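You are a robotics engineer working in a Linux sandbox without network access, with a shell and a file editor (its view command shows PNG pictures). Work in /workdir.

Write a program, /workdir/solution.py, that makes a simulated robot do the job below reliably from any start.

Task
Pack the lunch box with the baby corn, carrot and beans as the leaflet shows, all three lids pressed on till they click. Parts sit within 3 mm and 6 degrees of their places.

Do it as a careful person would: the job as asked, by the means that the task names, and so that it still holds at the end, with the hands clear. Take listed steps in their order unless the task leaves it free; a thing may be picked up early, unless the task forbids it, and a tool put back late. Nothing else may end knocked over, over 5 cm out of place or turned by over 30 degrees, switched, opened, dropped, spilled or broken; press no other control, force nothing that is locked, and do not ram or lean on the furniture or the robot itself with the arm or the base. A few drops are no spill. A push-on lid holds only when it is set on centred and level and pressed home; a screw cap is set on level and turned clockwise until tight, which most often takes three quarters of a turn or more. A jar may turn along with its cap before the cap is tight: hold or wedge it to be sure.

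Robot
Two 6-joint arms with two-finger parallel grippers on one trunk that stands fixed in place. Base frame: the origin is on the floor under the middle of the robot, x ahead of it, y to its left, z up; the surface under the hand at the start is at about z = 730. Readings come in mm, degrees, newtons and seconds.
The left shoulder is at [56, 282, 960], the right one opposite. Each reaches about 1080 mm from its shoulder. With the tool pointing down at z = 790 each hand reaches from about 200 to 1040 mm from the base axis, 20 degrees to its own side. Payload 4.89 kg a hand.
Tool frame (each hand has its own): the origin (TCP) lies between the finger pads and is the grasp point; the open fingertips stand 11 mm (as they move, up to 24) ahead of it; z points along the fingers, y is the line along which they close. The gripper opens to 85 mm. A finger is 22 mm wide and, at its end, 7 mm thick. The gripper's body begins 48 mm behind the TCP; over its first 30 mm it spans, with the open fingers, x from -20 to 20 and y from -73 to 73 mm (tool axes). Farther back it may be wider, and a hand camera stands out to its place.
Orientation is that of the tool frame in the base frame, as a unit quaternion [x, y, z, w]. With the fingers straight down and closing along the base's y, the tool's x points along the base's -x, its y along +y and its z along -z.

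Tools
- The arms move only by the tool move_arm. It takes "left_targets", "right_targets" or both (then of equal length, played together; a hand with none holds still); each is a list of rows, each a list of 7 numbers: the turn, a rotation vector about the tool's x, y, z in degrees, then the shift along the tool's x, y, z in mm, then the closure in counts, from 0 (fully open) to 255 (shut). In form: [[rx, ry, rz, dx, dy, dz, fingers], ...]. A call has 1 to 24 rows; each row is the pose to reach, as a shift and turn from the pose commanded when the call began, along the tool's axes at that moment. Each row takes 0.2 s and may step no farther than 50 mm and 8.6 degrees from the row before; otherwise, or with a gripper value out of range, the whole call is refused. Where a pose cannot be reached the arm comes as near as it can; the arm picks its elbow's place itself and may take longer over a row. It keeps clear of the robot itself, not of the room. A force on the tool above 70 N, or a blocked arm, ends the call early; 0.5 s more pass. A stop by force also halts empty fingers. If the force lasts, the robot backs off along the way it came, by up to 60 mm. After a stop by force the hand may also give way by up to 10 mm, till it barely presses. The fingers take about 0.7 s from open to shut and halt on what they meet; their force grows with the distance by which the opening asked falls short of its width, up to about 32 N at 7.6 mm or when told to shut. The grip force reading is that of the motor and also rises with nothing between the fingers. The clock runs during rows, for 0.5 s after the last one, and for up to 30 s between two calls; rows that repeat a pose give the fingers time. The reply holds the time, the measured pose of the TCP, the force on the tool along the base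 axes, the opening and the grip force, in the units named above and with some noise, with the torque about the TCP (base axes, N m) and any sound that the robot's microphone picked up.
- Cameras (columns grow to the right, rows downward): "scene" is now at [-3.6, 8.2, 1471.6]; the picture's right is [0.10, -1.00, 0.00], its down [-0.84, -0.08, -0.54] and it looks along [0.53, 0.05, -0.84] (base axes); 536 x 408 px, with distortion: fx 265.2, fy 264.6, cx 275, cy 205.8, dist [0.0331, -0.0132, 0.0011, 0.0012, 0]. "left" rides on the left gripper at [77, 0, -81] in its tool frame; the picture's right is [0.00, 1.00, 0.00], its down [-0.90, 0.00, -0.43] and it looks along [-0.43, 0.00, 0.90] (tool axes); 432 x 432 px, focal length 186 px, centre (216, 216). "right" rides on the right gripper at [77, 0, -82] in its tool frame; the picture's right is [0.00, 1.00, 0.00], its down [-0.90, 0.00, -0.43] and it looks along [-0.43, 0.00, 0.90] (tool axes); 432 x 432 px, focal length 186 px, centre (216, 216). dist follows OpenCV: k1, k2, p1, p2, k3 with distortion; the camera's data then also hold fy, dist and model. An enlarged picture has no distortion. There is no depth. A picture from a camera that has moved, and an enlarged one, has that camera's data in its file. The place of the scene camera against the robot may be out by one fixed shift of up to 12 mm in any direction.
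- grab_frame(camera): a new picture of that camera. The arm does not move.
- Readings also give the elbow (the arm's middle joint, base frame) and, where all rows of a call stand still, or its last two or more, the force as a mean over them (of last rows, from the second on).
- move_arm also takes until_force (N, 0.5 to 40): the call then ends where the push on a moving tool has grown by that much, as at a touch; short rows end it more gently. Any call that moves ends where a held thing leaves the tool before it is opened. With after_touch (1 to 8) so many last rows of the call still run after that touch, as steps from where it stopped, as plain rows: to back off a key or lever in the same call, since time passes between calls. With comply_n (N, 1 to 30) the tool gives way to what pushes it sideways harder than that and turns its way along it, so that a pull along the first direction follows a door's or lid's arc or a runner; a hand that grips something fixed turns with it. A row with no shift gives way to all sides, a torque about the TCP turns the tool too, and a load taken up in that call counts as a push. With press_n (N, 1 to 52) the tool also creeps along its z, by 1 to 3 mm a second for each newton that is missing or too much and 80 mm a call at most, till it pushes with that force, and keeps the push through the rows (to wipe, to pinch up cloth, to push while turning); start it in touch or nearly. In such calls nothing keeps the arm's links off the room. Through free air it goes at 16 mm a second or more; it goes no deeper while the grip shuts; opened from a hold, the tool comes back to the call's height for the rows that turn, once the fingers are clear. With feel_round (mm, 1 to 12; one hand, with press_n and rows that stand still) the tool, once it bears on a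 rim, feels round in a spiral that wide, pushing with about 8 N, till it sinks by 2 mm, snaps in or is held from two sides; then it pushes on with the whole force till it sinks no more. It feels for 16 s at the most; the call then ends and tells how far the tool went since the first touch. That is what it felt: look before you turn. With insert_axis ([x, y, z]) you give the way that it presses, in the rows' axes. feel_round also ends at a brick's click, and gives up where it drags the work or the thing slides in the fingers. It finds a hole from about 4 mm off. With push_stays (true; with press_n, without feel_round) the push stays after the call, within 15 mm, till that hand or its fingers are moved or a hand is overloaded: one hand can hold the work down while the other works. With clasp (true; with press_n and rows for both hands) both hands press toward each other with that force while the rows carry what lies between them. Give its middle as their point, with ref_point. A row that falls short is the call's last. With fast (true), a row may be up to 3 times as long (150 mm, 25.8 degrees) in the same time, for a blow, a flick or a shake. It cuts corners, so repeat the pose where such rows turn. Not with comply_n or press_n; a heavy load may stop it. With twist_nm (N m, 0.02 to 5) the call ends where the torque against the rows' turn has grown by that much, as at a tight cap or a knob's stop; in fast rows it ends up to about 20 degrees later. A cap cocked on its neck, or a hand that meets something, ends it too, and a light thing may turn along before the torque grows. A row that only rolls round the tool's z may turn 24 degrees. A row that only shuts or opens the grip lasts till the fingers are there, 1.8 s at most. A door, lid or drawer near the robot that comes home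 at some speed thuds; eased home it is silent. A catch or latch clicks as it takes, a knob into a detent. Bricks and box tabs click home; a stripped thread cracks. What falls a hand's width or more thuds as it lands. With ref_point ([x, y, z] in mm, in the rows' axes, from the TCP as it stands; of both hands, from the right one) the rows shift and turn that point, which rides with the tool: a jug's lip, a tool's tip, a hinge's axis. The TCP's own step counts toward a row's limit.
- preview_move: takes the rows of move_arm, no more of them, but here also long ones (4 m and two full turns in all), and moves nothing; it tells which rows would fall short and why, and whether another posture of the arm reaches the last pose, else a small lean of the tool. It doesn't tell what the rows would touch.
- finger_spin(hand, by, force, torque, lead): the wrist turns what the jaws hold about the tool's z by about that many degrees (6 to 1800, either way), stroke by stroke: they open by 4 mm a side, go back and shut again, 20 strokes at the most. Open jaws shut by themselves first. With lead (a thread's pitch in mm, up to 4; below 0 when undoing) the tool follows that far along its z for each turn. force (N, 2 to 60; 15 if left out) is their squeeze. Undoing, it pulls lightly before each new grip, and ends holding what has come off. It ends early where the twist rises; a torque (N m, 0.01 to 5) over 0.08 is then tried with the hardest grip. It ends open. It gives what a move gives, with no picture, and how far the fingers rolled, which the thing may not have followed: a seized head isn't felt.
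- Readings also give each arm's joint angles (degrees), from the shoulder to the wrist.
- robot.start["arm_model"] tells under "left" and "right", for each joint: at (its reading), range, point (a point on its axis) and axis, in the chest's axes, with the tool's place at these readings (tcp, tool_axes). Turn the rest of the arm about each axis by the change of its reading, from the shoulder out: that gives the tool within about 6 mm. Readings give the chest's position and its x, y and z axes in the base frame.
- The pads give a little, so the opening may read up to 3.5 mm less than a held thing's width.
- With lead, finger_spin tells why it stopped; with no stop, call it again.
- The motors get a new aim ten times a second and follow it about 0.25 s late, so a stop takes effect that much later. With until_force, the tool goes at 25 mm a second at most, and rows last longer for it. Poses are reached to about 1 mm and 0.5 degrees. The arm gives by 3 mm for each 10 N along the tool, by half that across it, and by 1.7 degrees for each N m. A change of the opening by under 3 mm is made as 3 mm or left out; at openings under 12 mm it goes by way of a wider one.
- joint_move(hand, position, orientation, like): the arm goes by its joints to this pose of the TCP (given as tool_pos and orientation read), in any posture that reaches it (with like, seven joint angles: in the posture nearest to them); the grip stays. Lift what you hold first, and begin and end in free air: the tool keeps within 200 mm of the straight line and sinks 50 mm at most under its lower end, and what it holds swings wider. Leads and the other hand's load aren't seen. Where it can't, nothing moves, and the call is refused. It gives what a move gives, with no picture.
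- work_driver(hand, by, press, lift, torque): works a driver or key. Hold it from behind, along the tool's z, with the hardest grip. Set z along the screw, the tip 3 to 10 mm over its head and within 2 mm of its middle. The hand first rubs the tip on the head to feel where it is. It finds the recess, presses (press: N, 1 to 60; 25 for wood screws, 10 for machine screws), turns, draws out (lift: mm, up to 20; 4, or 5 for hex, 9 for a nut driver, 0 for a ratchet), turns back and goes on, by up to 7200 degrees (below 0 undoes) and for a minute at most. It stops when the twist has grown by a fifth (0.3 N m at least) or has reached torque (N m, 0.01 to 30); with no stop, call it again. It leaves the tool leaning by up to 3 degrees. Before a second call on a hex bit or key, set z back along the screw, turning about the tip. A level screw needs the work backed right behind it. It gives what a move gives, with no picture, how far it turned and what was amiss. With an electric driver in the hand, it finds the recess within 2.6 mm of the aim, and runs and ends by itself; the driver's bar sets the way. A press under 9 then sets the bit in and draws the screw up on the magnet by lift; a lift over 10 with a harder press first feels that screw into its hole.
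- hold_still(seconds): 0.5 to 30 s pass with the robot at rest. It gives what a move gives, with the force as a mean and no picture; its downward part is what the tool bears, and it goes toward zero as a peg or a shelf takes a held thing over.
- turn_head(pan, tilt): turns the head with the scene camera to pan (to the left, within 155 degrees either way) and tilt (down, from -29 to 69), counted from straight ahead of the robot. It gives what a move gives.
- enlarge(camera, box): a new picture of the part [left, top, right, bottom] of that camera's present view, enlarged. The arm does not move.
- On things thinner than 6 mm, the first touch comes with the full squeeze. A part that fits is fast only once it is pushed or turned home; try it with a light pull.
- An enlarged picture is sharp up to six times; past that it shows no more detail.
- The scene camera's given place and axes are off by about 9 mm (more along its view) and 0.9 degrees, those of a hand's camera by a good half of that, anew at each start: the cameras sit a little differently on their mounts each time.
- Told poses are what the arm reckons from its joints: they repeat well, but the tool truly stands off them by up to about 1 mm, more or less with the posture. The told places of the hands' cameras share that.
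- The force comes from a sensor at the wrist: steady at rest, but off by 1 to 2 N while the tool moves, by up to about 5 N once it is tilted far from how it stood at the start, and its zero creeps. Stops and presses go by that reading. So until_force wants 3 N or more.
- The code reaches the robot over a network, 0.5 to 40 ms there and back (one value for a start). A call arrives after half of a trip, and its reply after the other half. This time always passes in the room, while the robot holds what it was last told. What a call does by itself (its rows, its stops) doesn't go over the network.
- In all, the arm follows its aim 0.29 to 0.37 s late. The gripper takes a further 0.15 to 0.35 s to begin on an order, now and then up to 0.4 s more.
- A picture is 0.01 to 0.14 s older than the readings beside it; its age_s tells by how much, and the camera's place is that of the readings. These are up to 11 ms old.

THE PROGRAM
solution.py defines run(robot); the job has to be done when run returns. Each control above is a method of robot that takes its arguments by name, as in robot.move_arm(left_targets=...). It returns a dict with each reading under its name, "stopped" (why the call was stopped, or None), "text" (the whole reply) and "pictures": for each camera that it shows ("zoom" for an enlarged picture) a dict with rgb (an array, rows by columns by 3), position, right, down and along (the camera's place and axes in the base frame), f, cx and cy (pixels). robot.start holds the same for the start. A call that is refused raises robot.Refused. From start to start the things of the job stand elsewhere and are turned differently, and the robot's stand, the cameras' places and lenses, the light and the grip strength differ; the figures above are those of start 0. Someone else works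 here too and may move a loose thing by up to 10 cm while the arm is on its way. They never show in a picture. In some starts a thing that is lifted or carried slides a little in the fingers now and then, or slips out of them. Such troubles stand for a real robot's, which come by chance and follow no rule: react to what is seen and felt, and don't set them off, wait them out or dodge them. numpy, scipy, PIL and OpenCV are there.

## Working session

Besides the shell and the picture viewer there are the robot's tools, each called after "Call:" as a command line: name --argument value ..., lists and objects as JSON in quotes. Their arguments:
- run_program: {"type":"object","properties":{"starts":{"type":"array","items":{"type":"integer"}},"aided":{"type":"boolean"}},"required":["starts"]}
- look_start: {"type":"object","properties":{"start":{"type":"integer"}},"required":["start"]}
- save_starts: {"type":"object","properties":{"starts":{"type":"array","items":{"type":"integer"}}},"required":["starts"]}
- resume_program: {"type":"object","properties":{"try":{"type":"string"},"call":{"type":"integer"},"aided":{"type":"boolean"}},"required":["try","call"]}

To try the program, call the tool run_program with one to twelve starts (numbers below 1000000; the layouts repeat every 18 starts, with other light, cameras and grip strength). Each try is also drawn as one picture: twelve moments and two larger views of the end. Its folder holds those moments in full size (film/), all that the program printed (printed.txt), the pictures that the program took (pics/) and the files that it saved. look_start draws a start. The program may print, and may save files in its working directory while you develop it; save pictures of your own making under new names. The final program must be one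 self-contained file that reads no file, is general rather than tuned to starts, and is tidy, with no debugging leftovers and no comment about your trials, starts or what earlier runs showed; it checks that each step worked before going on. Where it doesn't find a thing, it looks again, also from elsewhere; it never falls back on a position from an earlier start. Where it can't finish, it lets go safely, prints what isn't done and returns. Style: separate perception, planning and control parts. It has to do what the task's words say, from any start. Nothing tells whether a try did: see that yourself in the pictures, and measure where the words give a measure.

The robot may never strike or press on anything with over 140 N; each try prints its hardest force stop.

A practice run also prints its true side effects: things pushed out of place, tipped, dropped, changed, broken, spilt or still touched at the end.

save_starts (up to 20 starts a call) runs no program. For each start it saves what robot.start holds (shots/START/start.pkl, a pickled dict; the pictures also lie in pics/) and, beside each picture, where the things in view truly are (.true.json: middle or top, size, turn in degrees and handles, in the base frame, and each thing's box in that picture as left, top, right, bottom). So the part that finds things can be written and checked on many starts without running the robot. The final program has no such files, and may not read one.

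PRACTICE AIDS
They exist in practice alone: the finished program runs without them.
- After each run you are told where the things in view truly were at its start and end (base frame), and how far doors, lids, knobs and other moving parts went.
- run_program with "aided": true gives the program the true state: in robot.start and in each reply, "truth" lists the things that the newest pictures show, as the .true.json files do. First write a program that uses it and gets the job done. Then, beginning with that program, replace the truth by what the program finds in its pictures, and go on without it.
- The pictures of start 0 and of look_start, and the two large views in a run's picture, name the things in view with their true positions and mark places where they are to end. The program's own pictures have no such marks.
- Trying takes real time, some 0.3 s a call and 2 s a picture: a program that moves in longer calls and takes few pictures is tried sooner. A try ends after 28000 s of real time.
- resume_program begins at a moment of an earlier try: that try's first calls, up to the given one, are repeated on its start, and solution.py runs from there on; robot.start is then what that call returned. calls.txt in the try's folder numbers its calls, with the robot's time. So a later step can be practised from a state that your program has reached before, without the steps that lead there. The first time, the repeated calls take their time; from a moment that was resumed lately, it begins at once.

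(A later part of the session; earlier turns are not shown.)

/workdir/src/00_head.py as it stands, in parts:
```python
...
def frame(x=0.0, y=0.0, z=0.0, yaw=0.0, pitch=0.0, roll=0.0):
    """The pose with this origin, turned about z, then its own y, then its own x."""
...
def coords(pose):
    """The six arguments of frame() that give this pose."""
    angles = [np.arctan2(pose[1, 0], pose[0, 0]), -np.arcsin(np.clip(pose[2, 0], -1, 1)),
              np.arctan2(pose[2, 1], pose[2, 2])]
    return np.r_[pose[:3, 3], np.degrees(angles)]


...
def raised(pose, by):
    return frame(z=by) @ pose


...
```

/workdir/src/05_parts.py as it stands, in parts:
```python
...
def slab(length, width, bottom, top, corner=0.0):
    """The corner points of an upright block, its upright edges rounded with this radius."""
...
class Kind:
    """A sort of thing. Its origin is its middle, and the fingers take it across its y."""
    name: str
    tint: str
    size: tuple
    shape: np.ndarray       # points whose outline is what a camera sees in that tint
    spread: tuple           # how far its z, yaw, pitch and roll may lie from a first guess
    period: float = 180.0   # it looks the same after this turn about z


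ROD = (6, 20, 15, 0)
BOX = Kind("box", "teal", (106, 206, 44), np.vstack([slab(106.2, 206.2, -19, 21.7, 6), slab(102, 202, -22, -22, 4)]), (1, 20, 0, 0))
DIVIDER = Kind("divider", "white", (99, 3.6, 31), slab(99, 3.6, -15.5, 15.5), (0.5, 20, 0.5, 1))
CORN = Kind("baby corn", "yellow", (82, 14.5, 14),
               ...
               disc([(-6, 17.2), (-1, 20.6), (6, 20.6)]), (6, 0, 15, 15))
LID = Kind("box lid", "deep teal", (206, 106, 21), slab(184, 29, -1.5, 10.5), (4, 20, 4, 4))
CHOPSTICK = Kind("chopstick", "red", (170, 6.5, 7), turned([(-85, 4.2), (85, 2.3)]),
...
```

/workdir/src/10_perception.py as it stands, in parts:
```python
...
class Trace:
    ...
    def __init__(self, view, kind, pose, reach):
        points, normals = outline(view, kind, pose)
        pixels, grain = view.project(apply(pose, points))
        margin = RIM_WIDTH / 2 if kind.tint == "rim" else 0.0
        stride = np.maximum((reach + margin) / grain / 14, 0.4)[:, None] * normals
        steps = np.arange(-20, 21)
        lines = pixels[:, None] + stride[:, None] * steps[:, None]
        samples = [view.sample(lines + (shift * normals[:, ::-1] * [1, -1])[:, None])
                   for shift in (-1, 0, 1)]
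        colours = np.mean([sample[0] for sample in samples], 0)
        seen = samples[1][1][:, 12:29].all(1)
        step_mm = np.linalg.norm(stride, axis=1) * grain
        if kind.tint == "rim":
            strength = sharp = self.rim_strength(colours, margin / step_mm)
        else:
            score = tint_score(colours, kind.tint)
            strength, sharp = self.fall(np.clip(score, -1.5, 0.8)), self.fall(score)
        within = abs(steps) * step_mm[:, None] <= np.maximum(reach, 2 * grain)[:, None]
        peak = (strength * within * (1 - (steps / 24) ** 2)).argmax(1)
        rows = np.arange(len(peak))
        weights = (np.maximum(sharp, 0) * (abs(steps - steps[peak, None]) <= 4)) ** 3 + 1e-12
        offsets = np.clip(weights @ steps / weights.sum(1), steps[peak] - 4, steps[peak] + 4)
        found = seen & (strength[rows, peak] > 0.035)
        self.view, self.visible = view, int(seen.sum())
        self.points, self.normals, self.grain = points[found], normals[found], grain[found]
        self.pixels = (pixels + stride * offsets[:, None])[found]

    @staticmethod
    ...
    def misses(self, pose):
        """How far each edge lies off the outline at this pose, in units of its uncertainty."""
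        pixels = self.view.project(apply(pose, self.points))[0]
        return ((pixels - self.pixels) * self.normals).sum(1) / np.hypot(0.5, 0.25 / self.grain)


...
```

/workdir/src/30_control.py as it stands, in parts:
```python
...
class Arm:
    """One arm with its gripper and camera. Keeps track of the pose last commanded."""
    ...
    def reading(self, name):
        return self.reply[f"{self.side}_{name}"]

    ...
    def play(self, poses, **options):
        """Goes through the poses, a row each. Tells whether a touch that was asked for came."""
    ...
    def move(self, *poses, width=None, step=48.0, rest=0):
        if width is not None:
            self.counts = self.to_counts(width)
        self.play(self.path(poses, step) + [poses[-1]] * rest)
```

View /workdir/tmp/a.png

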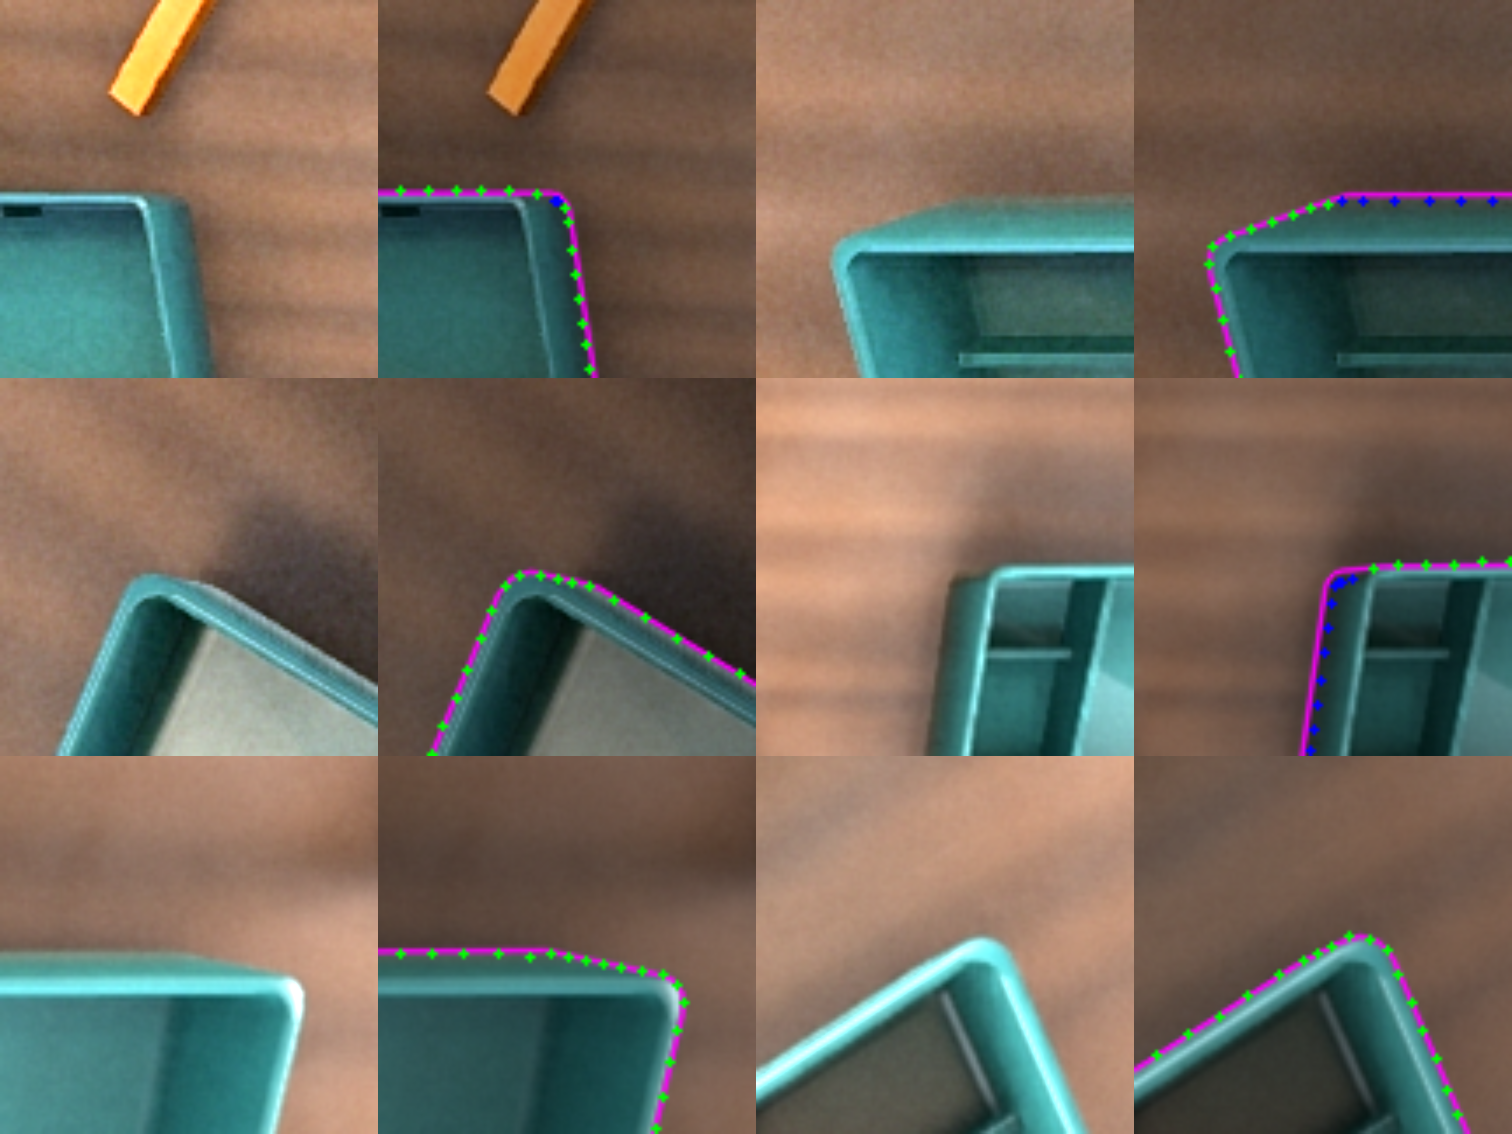

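```bash
cd /workdir && python3 - <<'EOF'
s=open('src/10_perception.py').read()
s=s.replace('''        self.points, self.normals, self.grain = points[found], normals[found], grain[found]
        self.pixels = (pixels + stride * offsets[:, None])[found]
''','''        self.points, self.normals = points[found], normals[found]
        self.pixels = (pixels + stride * offsets[:, None])[found]
        blurred = kind.dim_foot & (points[:, 2] < kind.shape[:, 2].max() - 0.5)
        self.doubt = (np.hypot(0.5, 0.25 / grain) * np.where(blurred, 4, 1))[found]
''').replace("/ np.hypot(0.5, 0.25 / self.grain)","/ self.doubt")
open('src/10_perception.py','w').write(s)
s=open('src/05_parts.py').read()
s=s.replace('''    period: float = 180.0   # it looks the same after this turn about z
''','''    period: float = 180.0   # it looks the same after this turn about z
    dim_foot: bool = False  # only its top edges show sharply
''').replace("(1, 20, 0, 0))","(1, 20, 0, 0), dim_foot=True)").replace("(0.5, 20, 0.5, 1))","(0.5, 20, 0.5, 1), dim_foot=True)").replace("(4, 20, 4, 4))","(4, 20, 3, 1), dim_foot=True)")
s=s.replace("np.vstack([slab(106.2, 206.2, -19, 21.7, 6), slab(102, 202, -22, -22, 4)])","slab(106.3, 206.3, -19, 21.6, 6)")
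open('src/05_parts.py','w').write(s)
EOF
cat > dev/fine.py <<'EOF'
FULL_OPENING=85.2
def run(robot):
    a=Arm(robot,'right'); Arm(robot,'left').move(frame(480,440,1030)); G=frame(473,-20,880,90); a.move(G,width=0,rest=2)
    def e(): return np.round(coords(a.pose)-coords(G),2)
    for name,i,st in(('x',0,.15),('y',1,.15),('yaw',3,.1)):
        o=[]
        for k in range(12):
            c=coords(G); c[i]+=k*st; g=frame(*c); a.play([raised(g,3),g]); o.append(e()[[0,1,3]].tolist())
        print(name,o)
    o=[]
    for k in range(12):
        c=coords(G); c[0]+=k*.15; g=frame(*c); a.play([raised(g,3)]); a.play([g]); o.append(e()[[0,1,3]].tolist())
    print('x 2 calls',o)
    o=[]
    for k in range(8): a.play([G@frame(20,20,20,5)]); a.play([G,G]); o.append(e()[:4].tolist())
    print('repeat',o); o=[]
    for k in range(12): a.play([raised(G,-1.5*k)]); o.append(e()[:4].tolist())
    print('down',o)
    G=frame(480,-170,775,90); a.move(raised(G,80),G)
    try: a.play([raised(G,-1.5*k) for k in range(1,14)],until_force=3.5)
    except Setback as x: print('SB')
    print(a.reply['stopped'],e(),a.reading('ft_force')); z=e()[2]
    for d in(-1,-2,-3,-4,5): a.play([raised(G,z+d)]); print(d,e(),a.reading('ft_force'))
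    a.move(raised(G,80)); r=robot.preview_move(right_targets=[[0,0,0,0,300,0,255],[0,0,0,0,400,0,255]]); print({k:v for k,v in r.items()})
    r=robot.preview_move(right_targets=[[0,0,100,0,30,0,255]]); print(r['text']); r=robot.preview_move(right_targets=[[0,0,-170,0,30,0,255]]); print(r['text'])
EOF
cat src/00_head.py src/05_parts.py src/10_perception.py src/30_control.py dev/fine.py > solution.py; cd dev; python3 p1.py | cut -c1-150 | head -12; python3 p2.py
```

```text
1 left [0.87 0.98 1.16] [-1.46 -6.09 -2.37  0.    0.07  0.35] [ 0.05  0.04  0.   -0.05] 1.0 0.2
       [[-0.05, -0.09, 0.01], [-0.04, -0.1, 0.0], [-0.03, -0.05, 0.0], [-0.14, 0.13, 0.03], [0.04, 0.07, -0.0], [0.27, 0.04, -0.0], [0.01, 0.15, -0.13
1 right [0.89 0.97 1.15] [ 0.82 -5.59 -0.44 -0.1   0.65 -0.26] [-0.16  0.55  0.    0.04] 1.0 0.2
       [[-0.08, 0.09, 0.01], [0.21, -0.08, -0.0], [-0.06, 0.06, 0.02], [0.05, -0.14, -0.05], [-0.04, -0.03, -0.0], [0.2, 0.06, 0.02], [0.02, 0.4, -0.0
6 left [0.88 1.01 1.11] [-2.110e+00  4.510e+00 -2.879e+01  2.000e-02 -2.400e-01  2.200e-01] [-0.04  0.3  -0.   -0.05] 0.96 0.2
       [[-0.05, -0.03, -0.04], [0.09, 0.01, 0.03], [-0.07, 0.04, 0.05], [0.07, 0.01, -0.1], [0.0, 0.01, 0.01], [0.11, -0.05, -0.04], [-0.0, 0.08, 0.08
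6 right [0.89 1.01 1.1 ] [ 3.27 -0.24 -2.09  0.17  0.03  0.07] [ 0.51 -0.14 -0.   -0.06] 1.0 0.2
       [[-0.05, -0.02, -0.01], [-0.02, -0.05, 0.0], [-0.1, -0.04, -0.0], [0.13, 0.02, -0.01], [0.02, 0.0, -0.01], [0.2, 0.14, 0.03], [-0.02, -0.12, -0
7 left [0.88 0.98 1.14] [ 4.5   5.73 -4.16  0.29 -0.12  0.4 ] [-0.37  0.15 -0.    0.04] 0.99 0.2
       [[-0.01, -0.09, -0.02], [-0.03, -0.04, -0.0], [-0.09, -0.05, 0.0], [0.02, 0.08, -0.01], [0.04, 0.03, 0.01], [0.12, 0.06, -0.01], [0.05, 0.37, 0
7 right [0.93 0.97 1.09] [ 0.49 -0.34 11.6   0.13 -0.24  0.12] [-0.12  0.37  0.    0.05] 1.0 0.2
       [[0.01, -0.04, -0.01], [-0.04, -0.1, -0.02], [-0.06, 0.01, 0.07], [0.14, 0.03, -0.02], [0.0, 0.03, -0.0], [0.14, 0.08, 0.03], [-0.02, 0.1, -0.0
divider 12 mean [ 0.31 -0.08  0.72 -0.02  0.32] max [0.94 0.65 0.97 0.1  0.76 5.41 0.52] q [0.81 0.79] [0.75 0.75]
baby corn 18 mean [-0.17  0.07  0.07 -0.01  0.12] max [ 0.93  0.68  1.62  0.6   6.94  7.5  10.93] q [1.   0.98] [0.99 0.63]
carrot 18 mean [-0.08  0.11  0.57 -0.01  2.75] max [ 0.51  1.67  1.7   0.72 16.41  5.41  5.69] q [1.   0.99] [0.85 0.48]
sauce pot 6 mean [ 0.27  0.23 -0.27  0.    0.28] max [1.36 0.63 0.55 0.   0.53 1.5  0.77] q [1. 1.] [1.   0.99]
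chopstick 12 mean [ 0.35  0.11  0.62 -0.    0.29] max [0.66 0.55 1.03 0.11 0.61 4.5  5.27] q [0.87 0.74] [0.74 0.65]
sauce pot lid 6 mean [ 0.24  0.07 -0.3   0.    1.51] max [0.7  0.71 1.02 0.   2.23 2.12 0.7 ] q [1. 1.] [1.   0.99]
box lid 6 mean [ 0.18 -0.15 -0.42  0.03  0.29] max [0.54 0.82 1.69 0.4  2.68 1.5  4.82] q [1.   0.98] [0.58 0.76]
bean 18 mean [-0.29  0.08  0.36  0.13  0.35] max [0.99 0.69 1.71 0.66 1.82 5.41 8.08] q [1. 1.] [0.98 0.79]
12
```

Call:
run_program --starts '[0]' --aided true

```text
start 0: the program ran to its end; ended at 100 s after 101 calls; force stops 0; side effects: none; picture: runs/015_start0/film.png
truly, at the start (base frame, mm): divider middle [597.0, 55.0, 757.0], turned 0.0 degrees; divider middle [597.0, -95.0, 757.0], turned 0.0 degrees; baby corn cob middle [404.0, 251.0, 749.0], turned -67.0 degrees; carrot baton middle [475.0, 290.0, 748.0], turned 63.0 degrees; trimmed bean middle [585.0, 401.0, 735.0], turned 0.0 degrees; baby corn cob middle [542.0, 195.0, 749.0], turned 171.0 degrees; carrot baton middle [361.0, 390.0, 745.0], turned 76.0 degrees; trimmed bean middle [360.0, 41.0, 747.0], turned -57.0 degrees; baby corn cob middle [672.0, 286.0, 749.0], turned 27.0 degrees; carrot baton middle [367.0, -61.0, 748.0], turned -82.0 degrees; trimmed bean middle [455.0, 382.0, 747.0], turned -128.0 degrees; sauce pot middle [319.0, -265.0, 748.0], turned -138.0 degrees; short chopstick middle [365.0, -295.0, 754.0], turned -90.0 degrees; short chopstick middle [405.0, -295.0, 754.0], turned -90.0 degrees; sauce pot lid middle [449.0, -344.0, 748.0], turned 179.0 degrees; lunch box lid middle [646.0, -342.0, 752.0], turned 7.0 degrees
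truly, at the end (base frame, mm): divider middle [597.0, 55.0, 757.0], turned 0.0 degrees; divider middle [597.0, -95.0, 757.0], turned 0.0 degrees; baby corn cob middle [404.0, 251.0, 749.0], turned -67.0 degrees; carrot baton middle [475.0, 290.0, 748.0], turned 63.0 degrees; trimmed bean middle [585.0, 401.0, 735.0], turned 0.0 degrees; baby corn cob middle [542.0, 195.0, 749.0], turned 171.0 degrees; carrot baton middle [361.0, 390.0, 745.0], turned 76.0 degrees; trimmed bean middle [360.0, 41.0, 747.0], turned -57.0 degrees; baby corn cob middle [672.0, 286.0, 749.0], turned 27.0 degrees; carrot baton middle [367.0, -61.0, 748.0], turned -82.0 degrees; trimmed bean middle [455.0, 382.0, 747.0], turned -128.0 degrees; sauce pot middle [319.0, -265.0, 748.0], turned -138.0 degrees; short chopstick middle [365.0, -295.0, 754.0], turned -90.0 degrees; short chopstick middle [405.0, -295.0, 754.0], turned -90.0 degrees; sauce pot lid middle [449.0, -344.0, 748.0], turned 179.0 degrees; lunch box lid middle [646.0, -342.0, 752.0], turned 7.0 degrees
 reach': '', 'truth': [{'name': 'divider', 'centre': [597.0, 55.0, 757.0], 'size': [4.0, 99.0, 31.0], 'yaw': 0.0, 'tilt': 0, 'foot_top_z': [742.0, 773.0]}, {'name': 'divider', 'centre': [597.0, -95.0, 757.0], 'size': [4.0, 99.0, 31.0], 'yaw': 0.0, 'tilt': 0, 'foot_top_z': [742.0, 773.0]}, {'name': 'baby corn cob', 'centre': [404.0, 251.0, 749.0], 'size': [82.0, 15.0, 14.0], 'yaw': -67.0, 'tilt': 1, 'foot_top_z': [740.0, 757.0]}, {'name': 'carrot baton', 'centre': [475.0, 290.0, 748.0], 'size': [78.0, 12.0, 12.0], 'yaw': 63.0, 'tilt': 0, 'foot_top_z': [742.0, 754.0]}, {'name': 'trimmed bean', 'centre': [585.0, 401.0, 735.0], 'size': [80.0, 11.0, 10.0], 'yaw': 0.0, 'tilt': 180, 'foot_top_z': [730.0, 740.0]}, {'name': 'baby corn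 cob', 'centre': [542.0, 195.0, 749.0], 'size': [82.0, 15.0, 14.0], 'yaw': 171.0, 'tilt': 1, 'foot_top_z': [740.0, 757.0]}, {'name': 'carrot baton', 'centre': [361.0, 390.0, 745.0], 'size': [78.0, 12.0, 12.0], 'yaw': 76.0, 'tilt': 15, 'foot_top_z': [730.0, 761.0]}, {'name': 'trimmed bean', 'centre': [360.0, 41.0, 747.0], 'size': [80.0, 11.0, 10.0], 'yaw': -57.0, 'tilt': 0, 'foot_top_z': [742.0, 752.0]}, {'name': 'baby corn cob', 'centre': [672.0, 286.0, 749.0], 'size': [82.0, 15.0, 14.0], 'yaw': 27.0, 'tilt': 1, 'foot_top_z': [740.0, 757.0]}, {'name': 'carrot baton', 'centre': [367.0, -61.0, 748.0], 'size': [78.0, 12.0, 12.0], 'yaw': -82.0, 'tilt': 0, 'foot_top_z': [742.0, 754.0]}, {'name': 'trimmed bean', 'centre': [455.0, 382.0, 747.0], 'size': [80.0, 11.0, 10.0], 'yaw': -128.0, 'tilt': 21, 'foot_top_z': [729.0, 764.0]}, {'name': 'sauce pot', 'centre': [319.0, -265.0, 748.0], 'size': [41.0, 41.0, 23.0], 'yaw': -138.0, 'tilt': 24, 'foot_top_z': [726.0, 771.0]}, {'name': 'short chopstick', 'centre': [365.0, -295.0, 754.0], 'size': [170.0, 7.0, 7.0], 'yaw': -90.0, 'tilt': 0, 'foot_top_z': [750.0, 757.0]}, {'name': 'short chopstick', 'centre': [405.0, -295.0, 754.0], 'size': [170.0, 7.0, 7.0], 'yaw': -90.0, 'tilt': 0, 'foot_top_z': [750.0, 757.0]}, {'name': 'sauce pot lid', 'centre': [449.0, -344.0, 748.0], 'size': [41.0, 41.0, 12.0], 'yaw': 179.0, 'tilt': 0, 'foot_top_z': [742.0, 754.0]}, {'name': 'lunch box lid', 'centre': [646.0, -342.0, 752.0], 'size': [206.0, 106.0, 21.0], 'yaw': 7.0, 'tilt': 0, 'foot_top_z': [742.0, 763.0]}], 'pictures': {}}
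every row is in reach
right hand would fall short: row 1 (row 1: joint 6 at its end (1 is at the shoulder); short by 12.0 mm and 69.0 degrees; another posture of the arm reaches the last pose)
```

```bash
cd /workdir && cut -c1-620 runs/015_start0/printed.txt
```

```text
x [[-0.3, 0.1, 0.0], [-0.3, 0.2, 0.0], [-0.2, 0.3, 0.0], [-0.2, 0.3, 0.0], [0.7, 0.3, 0.0], [0.7, 0.3, 0.0], [0.7, 0.4, 0.0], [0.7, 0.4, 0.0], [0.8, 0.5, 0.0], [0.8, 0.4, 0.0], [1.7, 0.5, 0.0], [1.7, 0.5, 0.0]]
y [[-0.1, 0.3, 0.0], [0.0, 0.4, 0.0], [0.0, 0.4, 0.0], [0.1, 0.5, 0.0], [0.0, 0.5, 0.0], [0.0, 0.5, 0.0], [0.1, 0.6, 0.0], [0.1, 0.6, 0.0], [-0.2, 1.3, 0.0], [-0.3, 1.3, 0.0], [-0.2, 1.3, 0.0], [-0.2, 1.4, 0.0]]
yaw [[-0.1, 0.5, 0.0], [-0.2, 0.5, 0.0], [-0.1, 0.5, 0.0], [-0.1, 0.5, 0.0], [-0.2, 0.5, 0.49], [-0.1, 0.6, 0.49], [-0.1, 0.6, 0.49], [-0.1, 0.6, 0.49], [-0.1, 0.7, 0.49], [0.0, 0.7, 0.97], [0.0, 0.7, 0.97], [0.0, 0.7, 0.97]]
x 2 calls [[0.1, -0.4, 0.0], [0.1, -0.1, 0.0], [0.1, 0.0, 0.0], [0.0, 0.1, 0.0], [-0.2, -0.1, 0.0], [0.0, 0.0, 0.0], [0.7, 0.0, 0.0], [0.7, 0.1, 0.0], [0.8, 0.1, 0.0], [0.8, 0.1, 0.0], [0.8, 0.2, 0.0], [1.0, 0.1, 0.0]]
repeat [[-0.4, -0.3, -0.2, 0.16], [-0.4, -0.3, 0.2, 0.32], [0.1, 0.2, -0.1, 0.0], [-0.8, -0.3, 0.6, -0.16], [-0.3, -0.6, -0.3, 0.0], [-0.5, 0.0, 0.1, -0.16], [-0.7, -0.1, 0.2, -0.0], [-0.2, -0.3, 0.5, 0.16]]
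down [[-0.3, -0.3, 0.6, 0.16], [-0.5, -0.3, -1.5, 0.16], [-0.4, -0.3, -2.4, 0.16], [-0.3, -0.3, -4.5, 0.16], [-0.4, -0.2, -5.7, 0.16], [-0.3, 0.0, -7.8, 0.16], [-0.3, -0.1, -8.8, 0.16], [-0.2, 0.0, -10.9, 0.16], [-0.6, -0.2, -11.6, 0.16], [-0.5, -0.1, -13.5, 0.16], [-0.3, -0.1, -14.6, 0.16], [-0.4, -0.1, -16.8, 0.16]]
stopped in row 8 (right hand): the force on the tool changed by as much as was asked; the commanded pose now lies on the row's line, as far along as the tool got [-0.1  -0.5  -9.    0.16  0.08 -0.08] [-0.6, -0.4, 1.1]
-1 [-0.1  -0.2  -9.    0.16  0.24 -0.08] [-0.9, -2.6, 3.7]
-2 [-0.1  -0.3  -9.    0.16  0.08 -0.08] [-1.7, -1.3, 6.5]
-3 [-0.1  -0.3  -9.    0.16  0.   -0.16] [-2.3, -1.7, 9.3]
-4 [-0.1  -0.3  -9.    0.16  0.   -0.16] [-3.0, -2.0, 11.9]
5 [-0.3  -0.3  -4.4   0.16  0.24 -0.08] [-0.2, -0.5, 0.4]
{'stopped': None, 'text': 'every row is in reach', 'every row is in reach': '', 'truth': [{'name': 'divider', 'centre': [597.0, 55.0, 757.0], 'size': [4.0, 99.0, 31.0], 'yaw': 0.0, 'tilt': 0, 'foot_top_z': [742.0, 773.0]}, {'name': 'divider', 'centre': [597.0, -95.0, 757.0], 'size': [4.0, 99.0, 31.0], 'yaw': 0.0, 'tilt': 0, 'foot_top_z': [742.0, 773.0]}, {'name': 'baby corn cob', 'centre': [404.0, 251.0, 749.0], 'size': [82.0, 15.0, 14.0], 'yaw': -67.0, 'tilt': 1, 'foot_top_z': [740.0, 757.0]}, {'name': 'carrot baton', 'centre': [475.0, 290.0, 748.0], 'size': [78.0, 12.0, 12.0], 'yaw': 63.0, 'tilt': 0, 'foot_top_
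every row is in reach
right hand would fall short: row 1 (row 1: joint 6 at its end (1 is at the shoulder); short by 12.0 mm and 69.0 degrees; another posture of the arm reaches the last pose)
```

View /workdir/tmp/a.png

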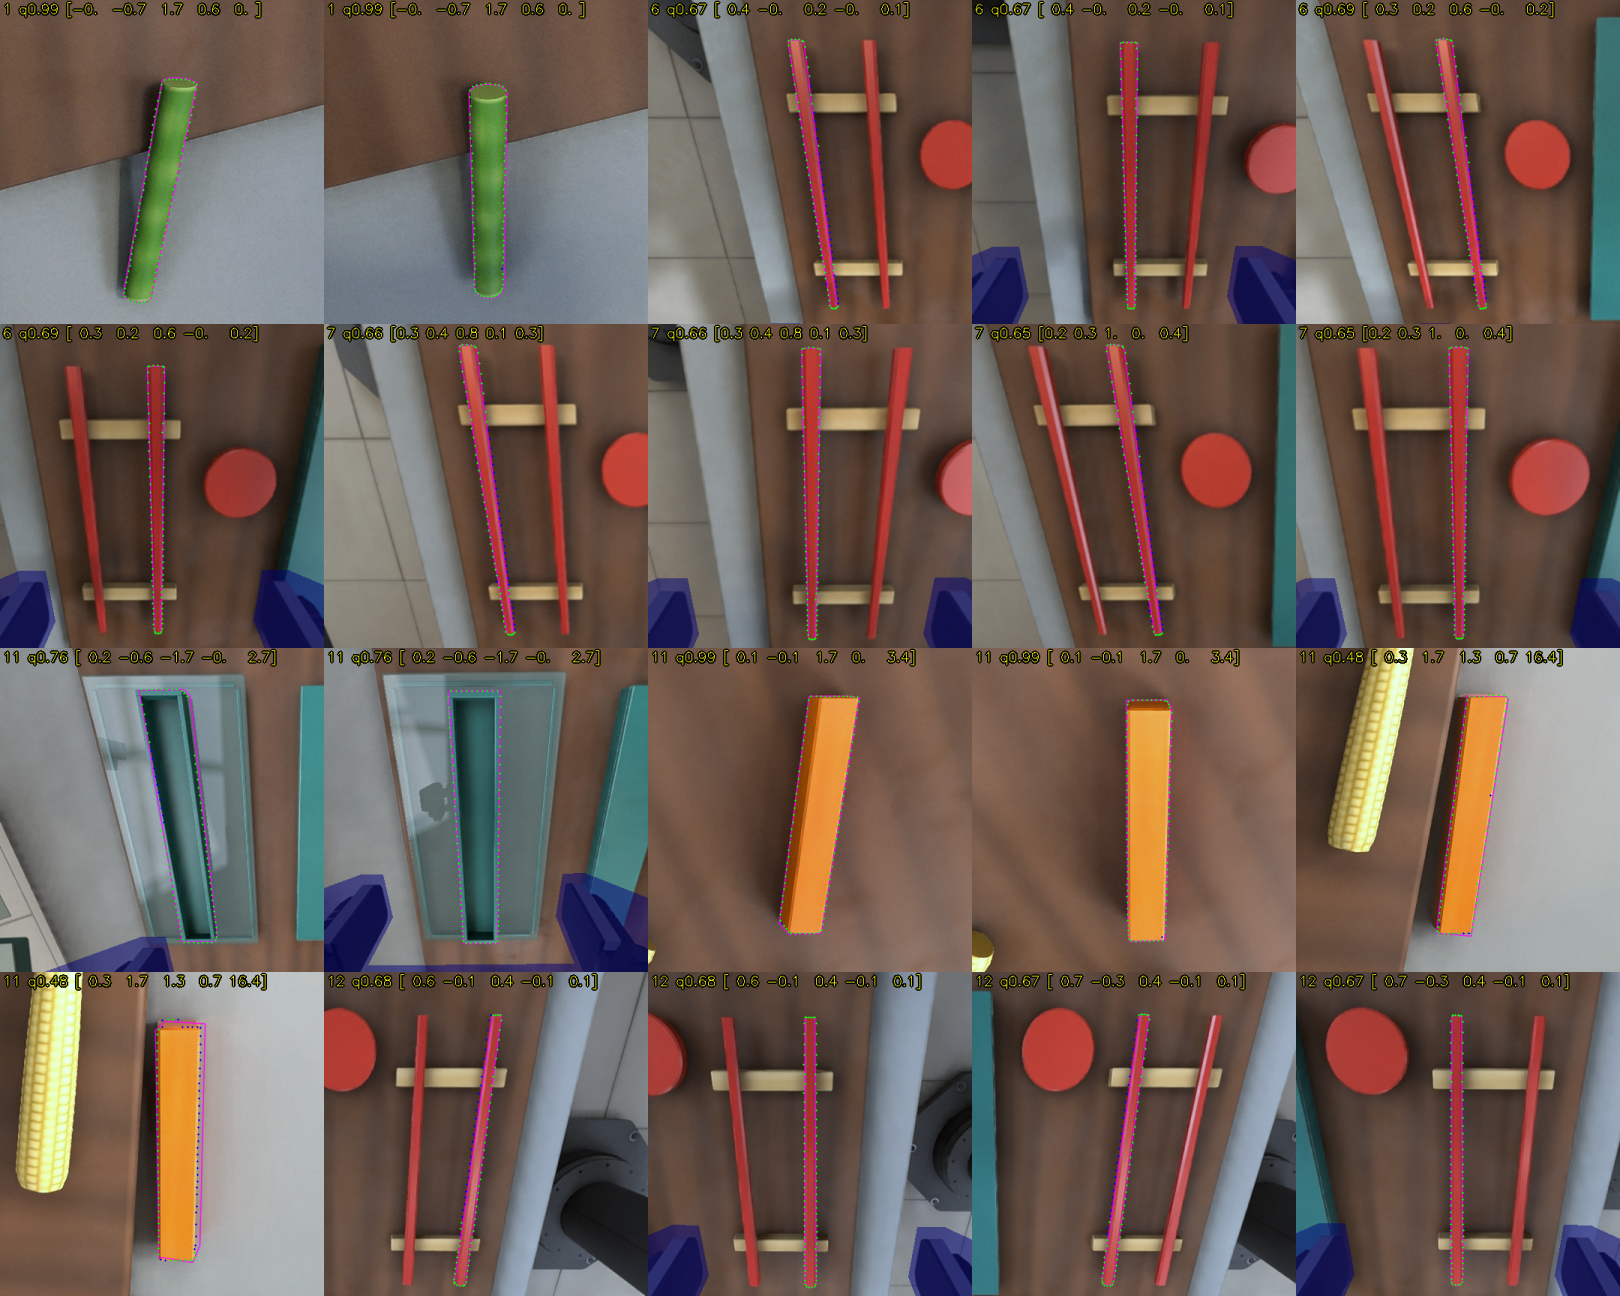

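```bash
cd /workdir && ls -la . src dev runs | head -120
```

```text
.:
total 148
drwxr-xr-x  9 agent agent  4096 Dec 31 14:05 .
drwxr-xr-x 22 root  root   4096 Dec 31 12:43 ..
drwxr-xr-x  2 agent agent  4096 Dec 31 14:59 dev
-rw-r--r--  1 agent agent  3453 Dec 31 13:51 devlib.py
-rw-r--r--  1 agent agent  1009 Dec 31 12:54 exp1.py
-rw-r--r--  1 agent agent   854 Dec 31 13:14 exp2.py
-rw-r--r--  1 agent agent  2323 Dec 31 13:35 exp3.py
-rw-r--r--  1 agent agent  2469 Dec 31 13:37 exp4.py
-rw-r--r--  1 agent agent  3114 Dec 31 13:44 exp5.py
-rw-r--r--  1 agent agent  2898 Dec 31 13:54 exp6.py
-rw-r--r--  1 agent agent   740 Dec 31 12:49 mont.py
drwxr-xr-x  2 agent agent  4096 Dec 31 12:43 pics
drwxr-xr-x 21 agent agent  4096 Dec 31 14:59 runs
drwxr-xr-x 20 agent agent  4096 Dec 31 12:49 shots
-rw-r--r--  1 agent agent 24390 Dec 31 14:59 solution.py
drwxr-xr-x  2 agent agent  4096 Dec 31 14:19 src
drwxr-xr-x  3 agent agent  4096 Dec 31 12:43 start0
-rw-r--r--  1 agent agent   679 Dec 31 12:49 t1.py
-rw-r--r--  1 agent agent  2431 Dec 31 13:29 t10.py
-rw-r--r--  1 agent agent   705 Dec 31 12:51 t2.py
-rw-r--r--  1 agent agent  1039 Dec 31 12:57 t3.py
-rw-r--r--  1 agent agent   838 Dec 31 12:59 t4.py
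-rw-r--r--  1 agent agent   550 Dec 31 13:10 t5.py
-rw-r--r--  1 agent agent   256 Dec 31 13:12 t6.py
-rw-r--r--  1 agent agent  1594 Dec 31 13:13 t7.py
-rw-r--r--  1 agent agent  1693 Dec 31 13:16 t8.py
-rw-r--r--  1 agent agent  1962 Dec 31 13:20 t9.py
drwxr-xr-x  2 agent agent  4096 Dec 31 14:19 tmp
-rw-r--r--  1 agent agent  4375 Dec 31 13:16 vis0.py

dev:
total 44
drwxr-xr-x 2 agent agent 4096 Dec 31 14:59 .
drwxr-xr-x 9 agent agent 4096 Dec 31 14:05 ..
-rw-r--r-- 1 agent agent 1832 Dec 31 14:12 col.py
-rw-r--r-- 1 agent agent 2539 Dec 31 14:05 collect.py
-rw-r--r-- 1 agent agent 1464 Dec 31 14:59 fine.py
-rw-r--r-- 1 agent agent 1357 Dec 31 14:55 p1.py
-rw-r--r-- 1 agent agent 1511 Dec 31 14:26 p2.py
-rw-r--r-- 1 agent agent 2043 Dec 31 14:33 p3.py
-rw-r--r-- 1 agent agent 1673 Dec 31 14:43 p4.py
-rw-r--r-- 1 agent agent  592 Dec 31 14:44 p5.py
-rw-r--r-- 1 agent agent 1460 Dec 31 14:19 util.py

runs:
total 84
drwxr-xr-x 21 agent agent 4096 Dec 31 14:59 .
drwxr-xr-x  9 agent agent 4096 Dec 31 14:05 ..
drwxr-xr-x  4 agent agent 4096 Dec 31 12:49 002_start0
drwxr-xr-x  3 agent agent 4096 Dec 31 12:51 003_start8
drwxr-xr-x  4 agent agent 4096 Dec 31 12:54 004_start0
drwxr-xr-x  4 agent agent 4096 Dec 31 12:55 005_start0
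drwxr-xr-x  4 agent agent 4096 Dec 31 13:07 006_start0
drwxr-xr-x  4 agent agent 4096 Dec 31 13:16 007_start0
drwxr-xr-x  4 agent agent 4096 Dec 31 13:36 008_start0
drwxr-xr-x  4 agent agent 4096 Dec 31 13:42 009_start0
drwxr-xr-x  4 agent agent 4096 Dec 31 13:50 010_start0
drwxr-xr-x  4 agent agent 4096 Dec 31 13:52 011_start4
drwxr-xr-x  4 agent agent 4096 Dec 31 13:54 012_start4
drwxr-xr-x  4 agent agent 4096 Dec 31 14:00 013_start4
drwxr-xr-x  4 agent agent 4096 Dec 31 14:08 014_start1
drwxr-xr-x  4 agent agent 4096 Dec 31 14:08 014_start11
drwxr-xr-x  4 agent agent 4096 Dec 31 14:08 014_start12
drwxr-xr-x  4 agent agent 4096 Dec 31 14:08 014_start17
drwxr-xr-x  4 agent agent 4096 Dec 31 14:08 014_start6
drwxr-xr-x  4 agent agent 4096 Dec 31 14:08 014_start7
drwxr-xr-x  4 agent agent 4096 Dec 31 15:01 015_start0

src:
total 36
drwxr-xr-x 2 agent agent  4096 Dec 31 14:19 .
drwxr-xr-x 9 agent agent  4096 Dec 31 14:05 ..
-rw-r--r-- 1 agent agent  2107 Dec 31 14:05 00_head.py
-rw-r--r-- 1 agent agent  2844 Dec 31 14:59 05_parts.py
-rw-r--r-- 1 agent agent 14601 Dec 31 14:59 10_perception.py
-rw-r--r-- 1 agent agent  3374 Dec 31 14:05 30_control.py
```

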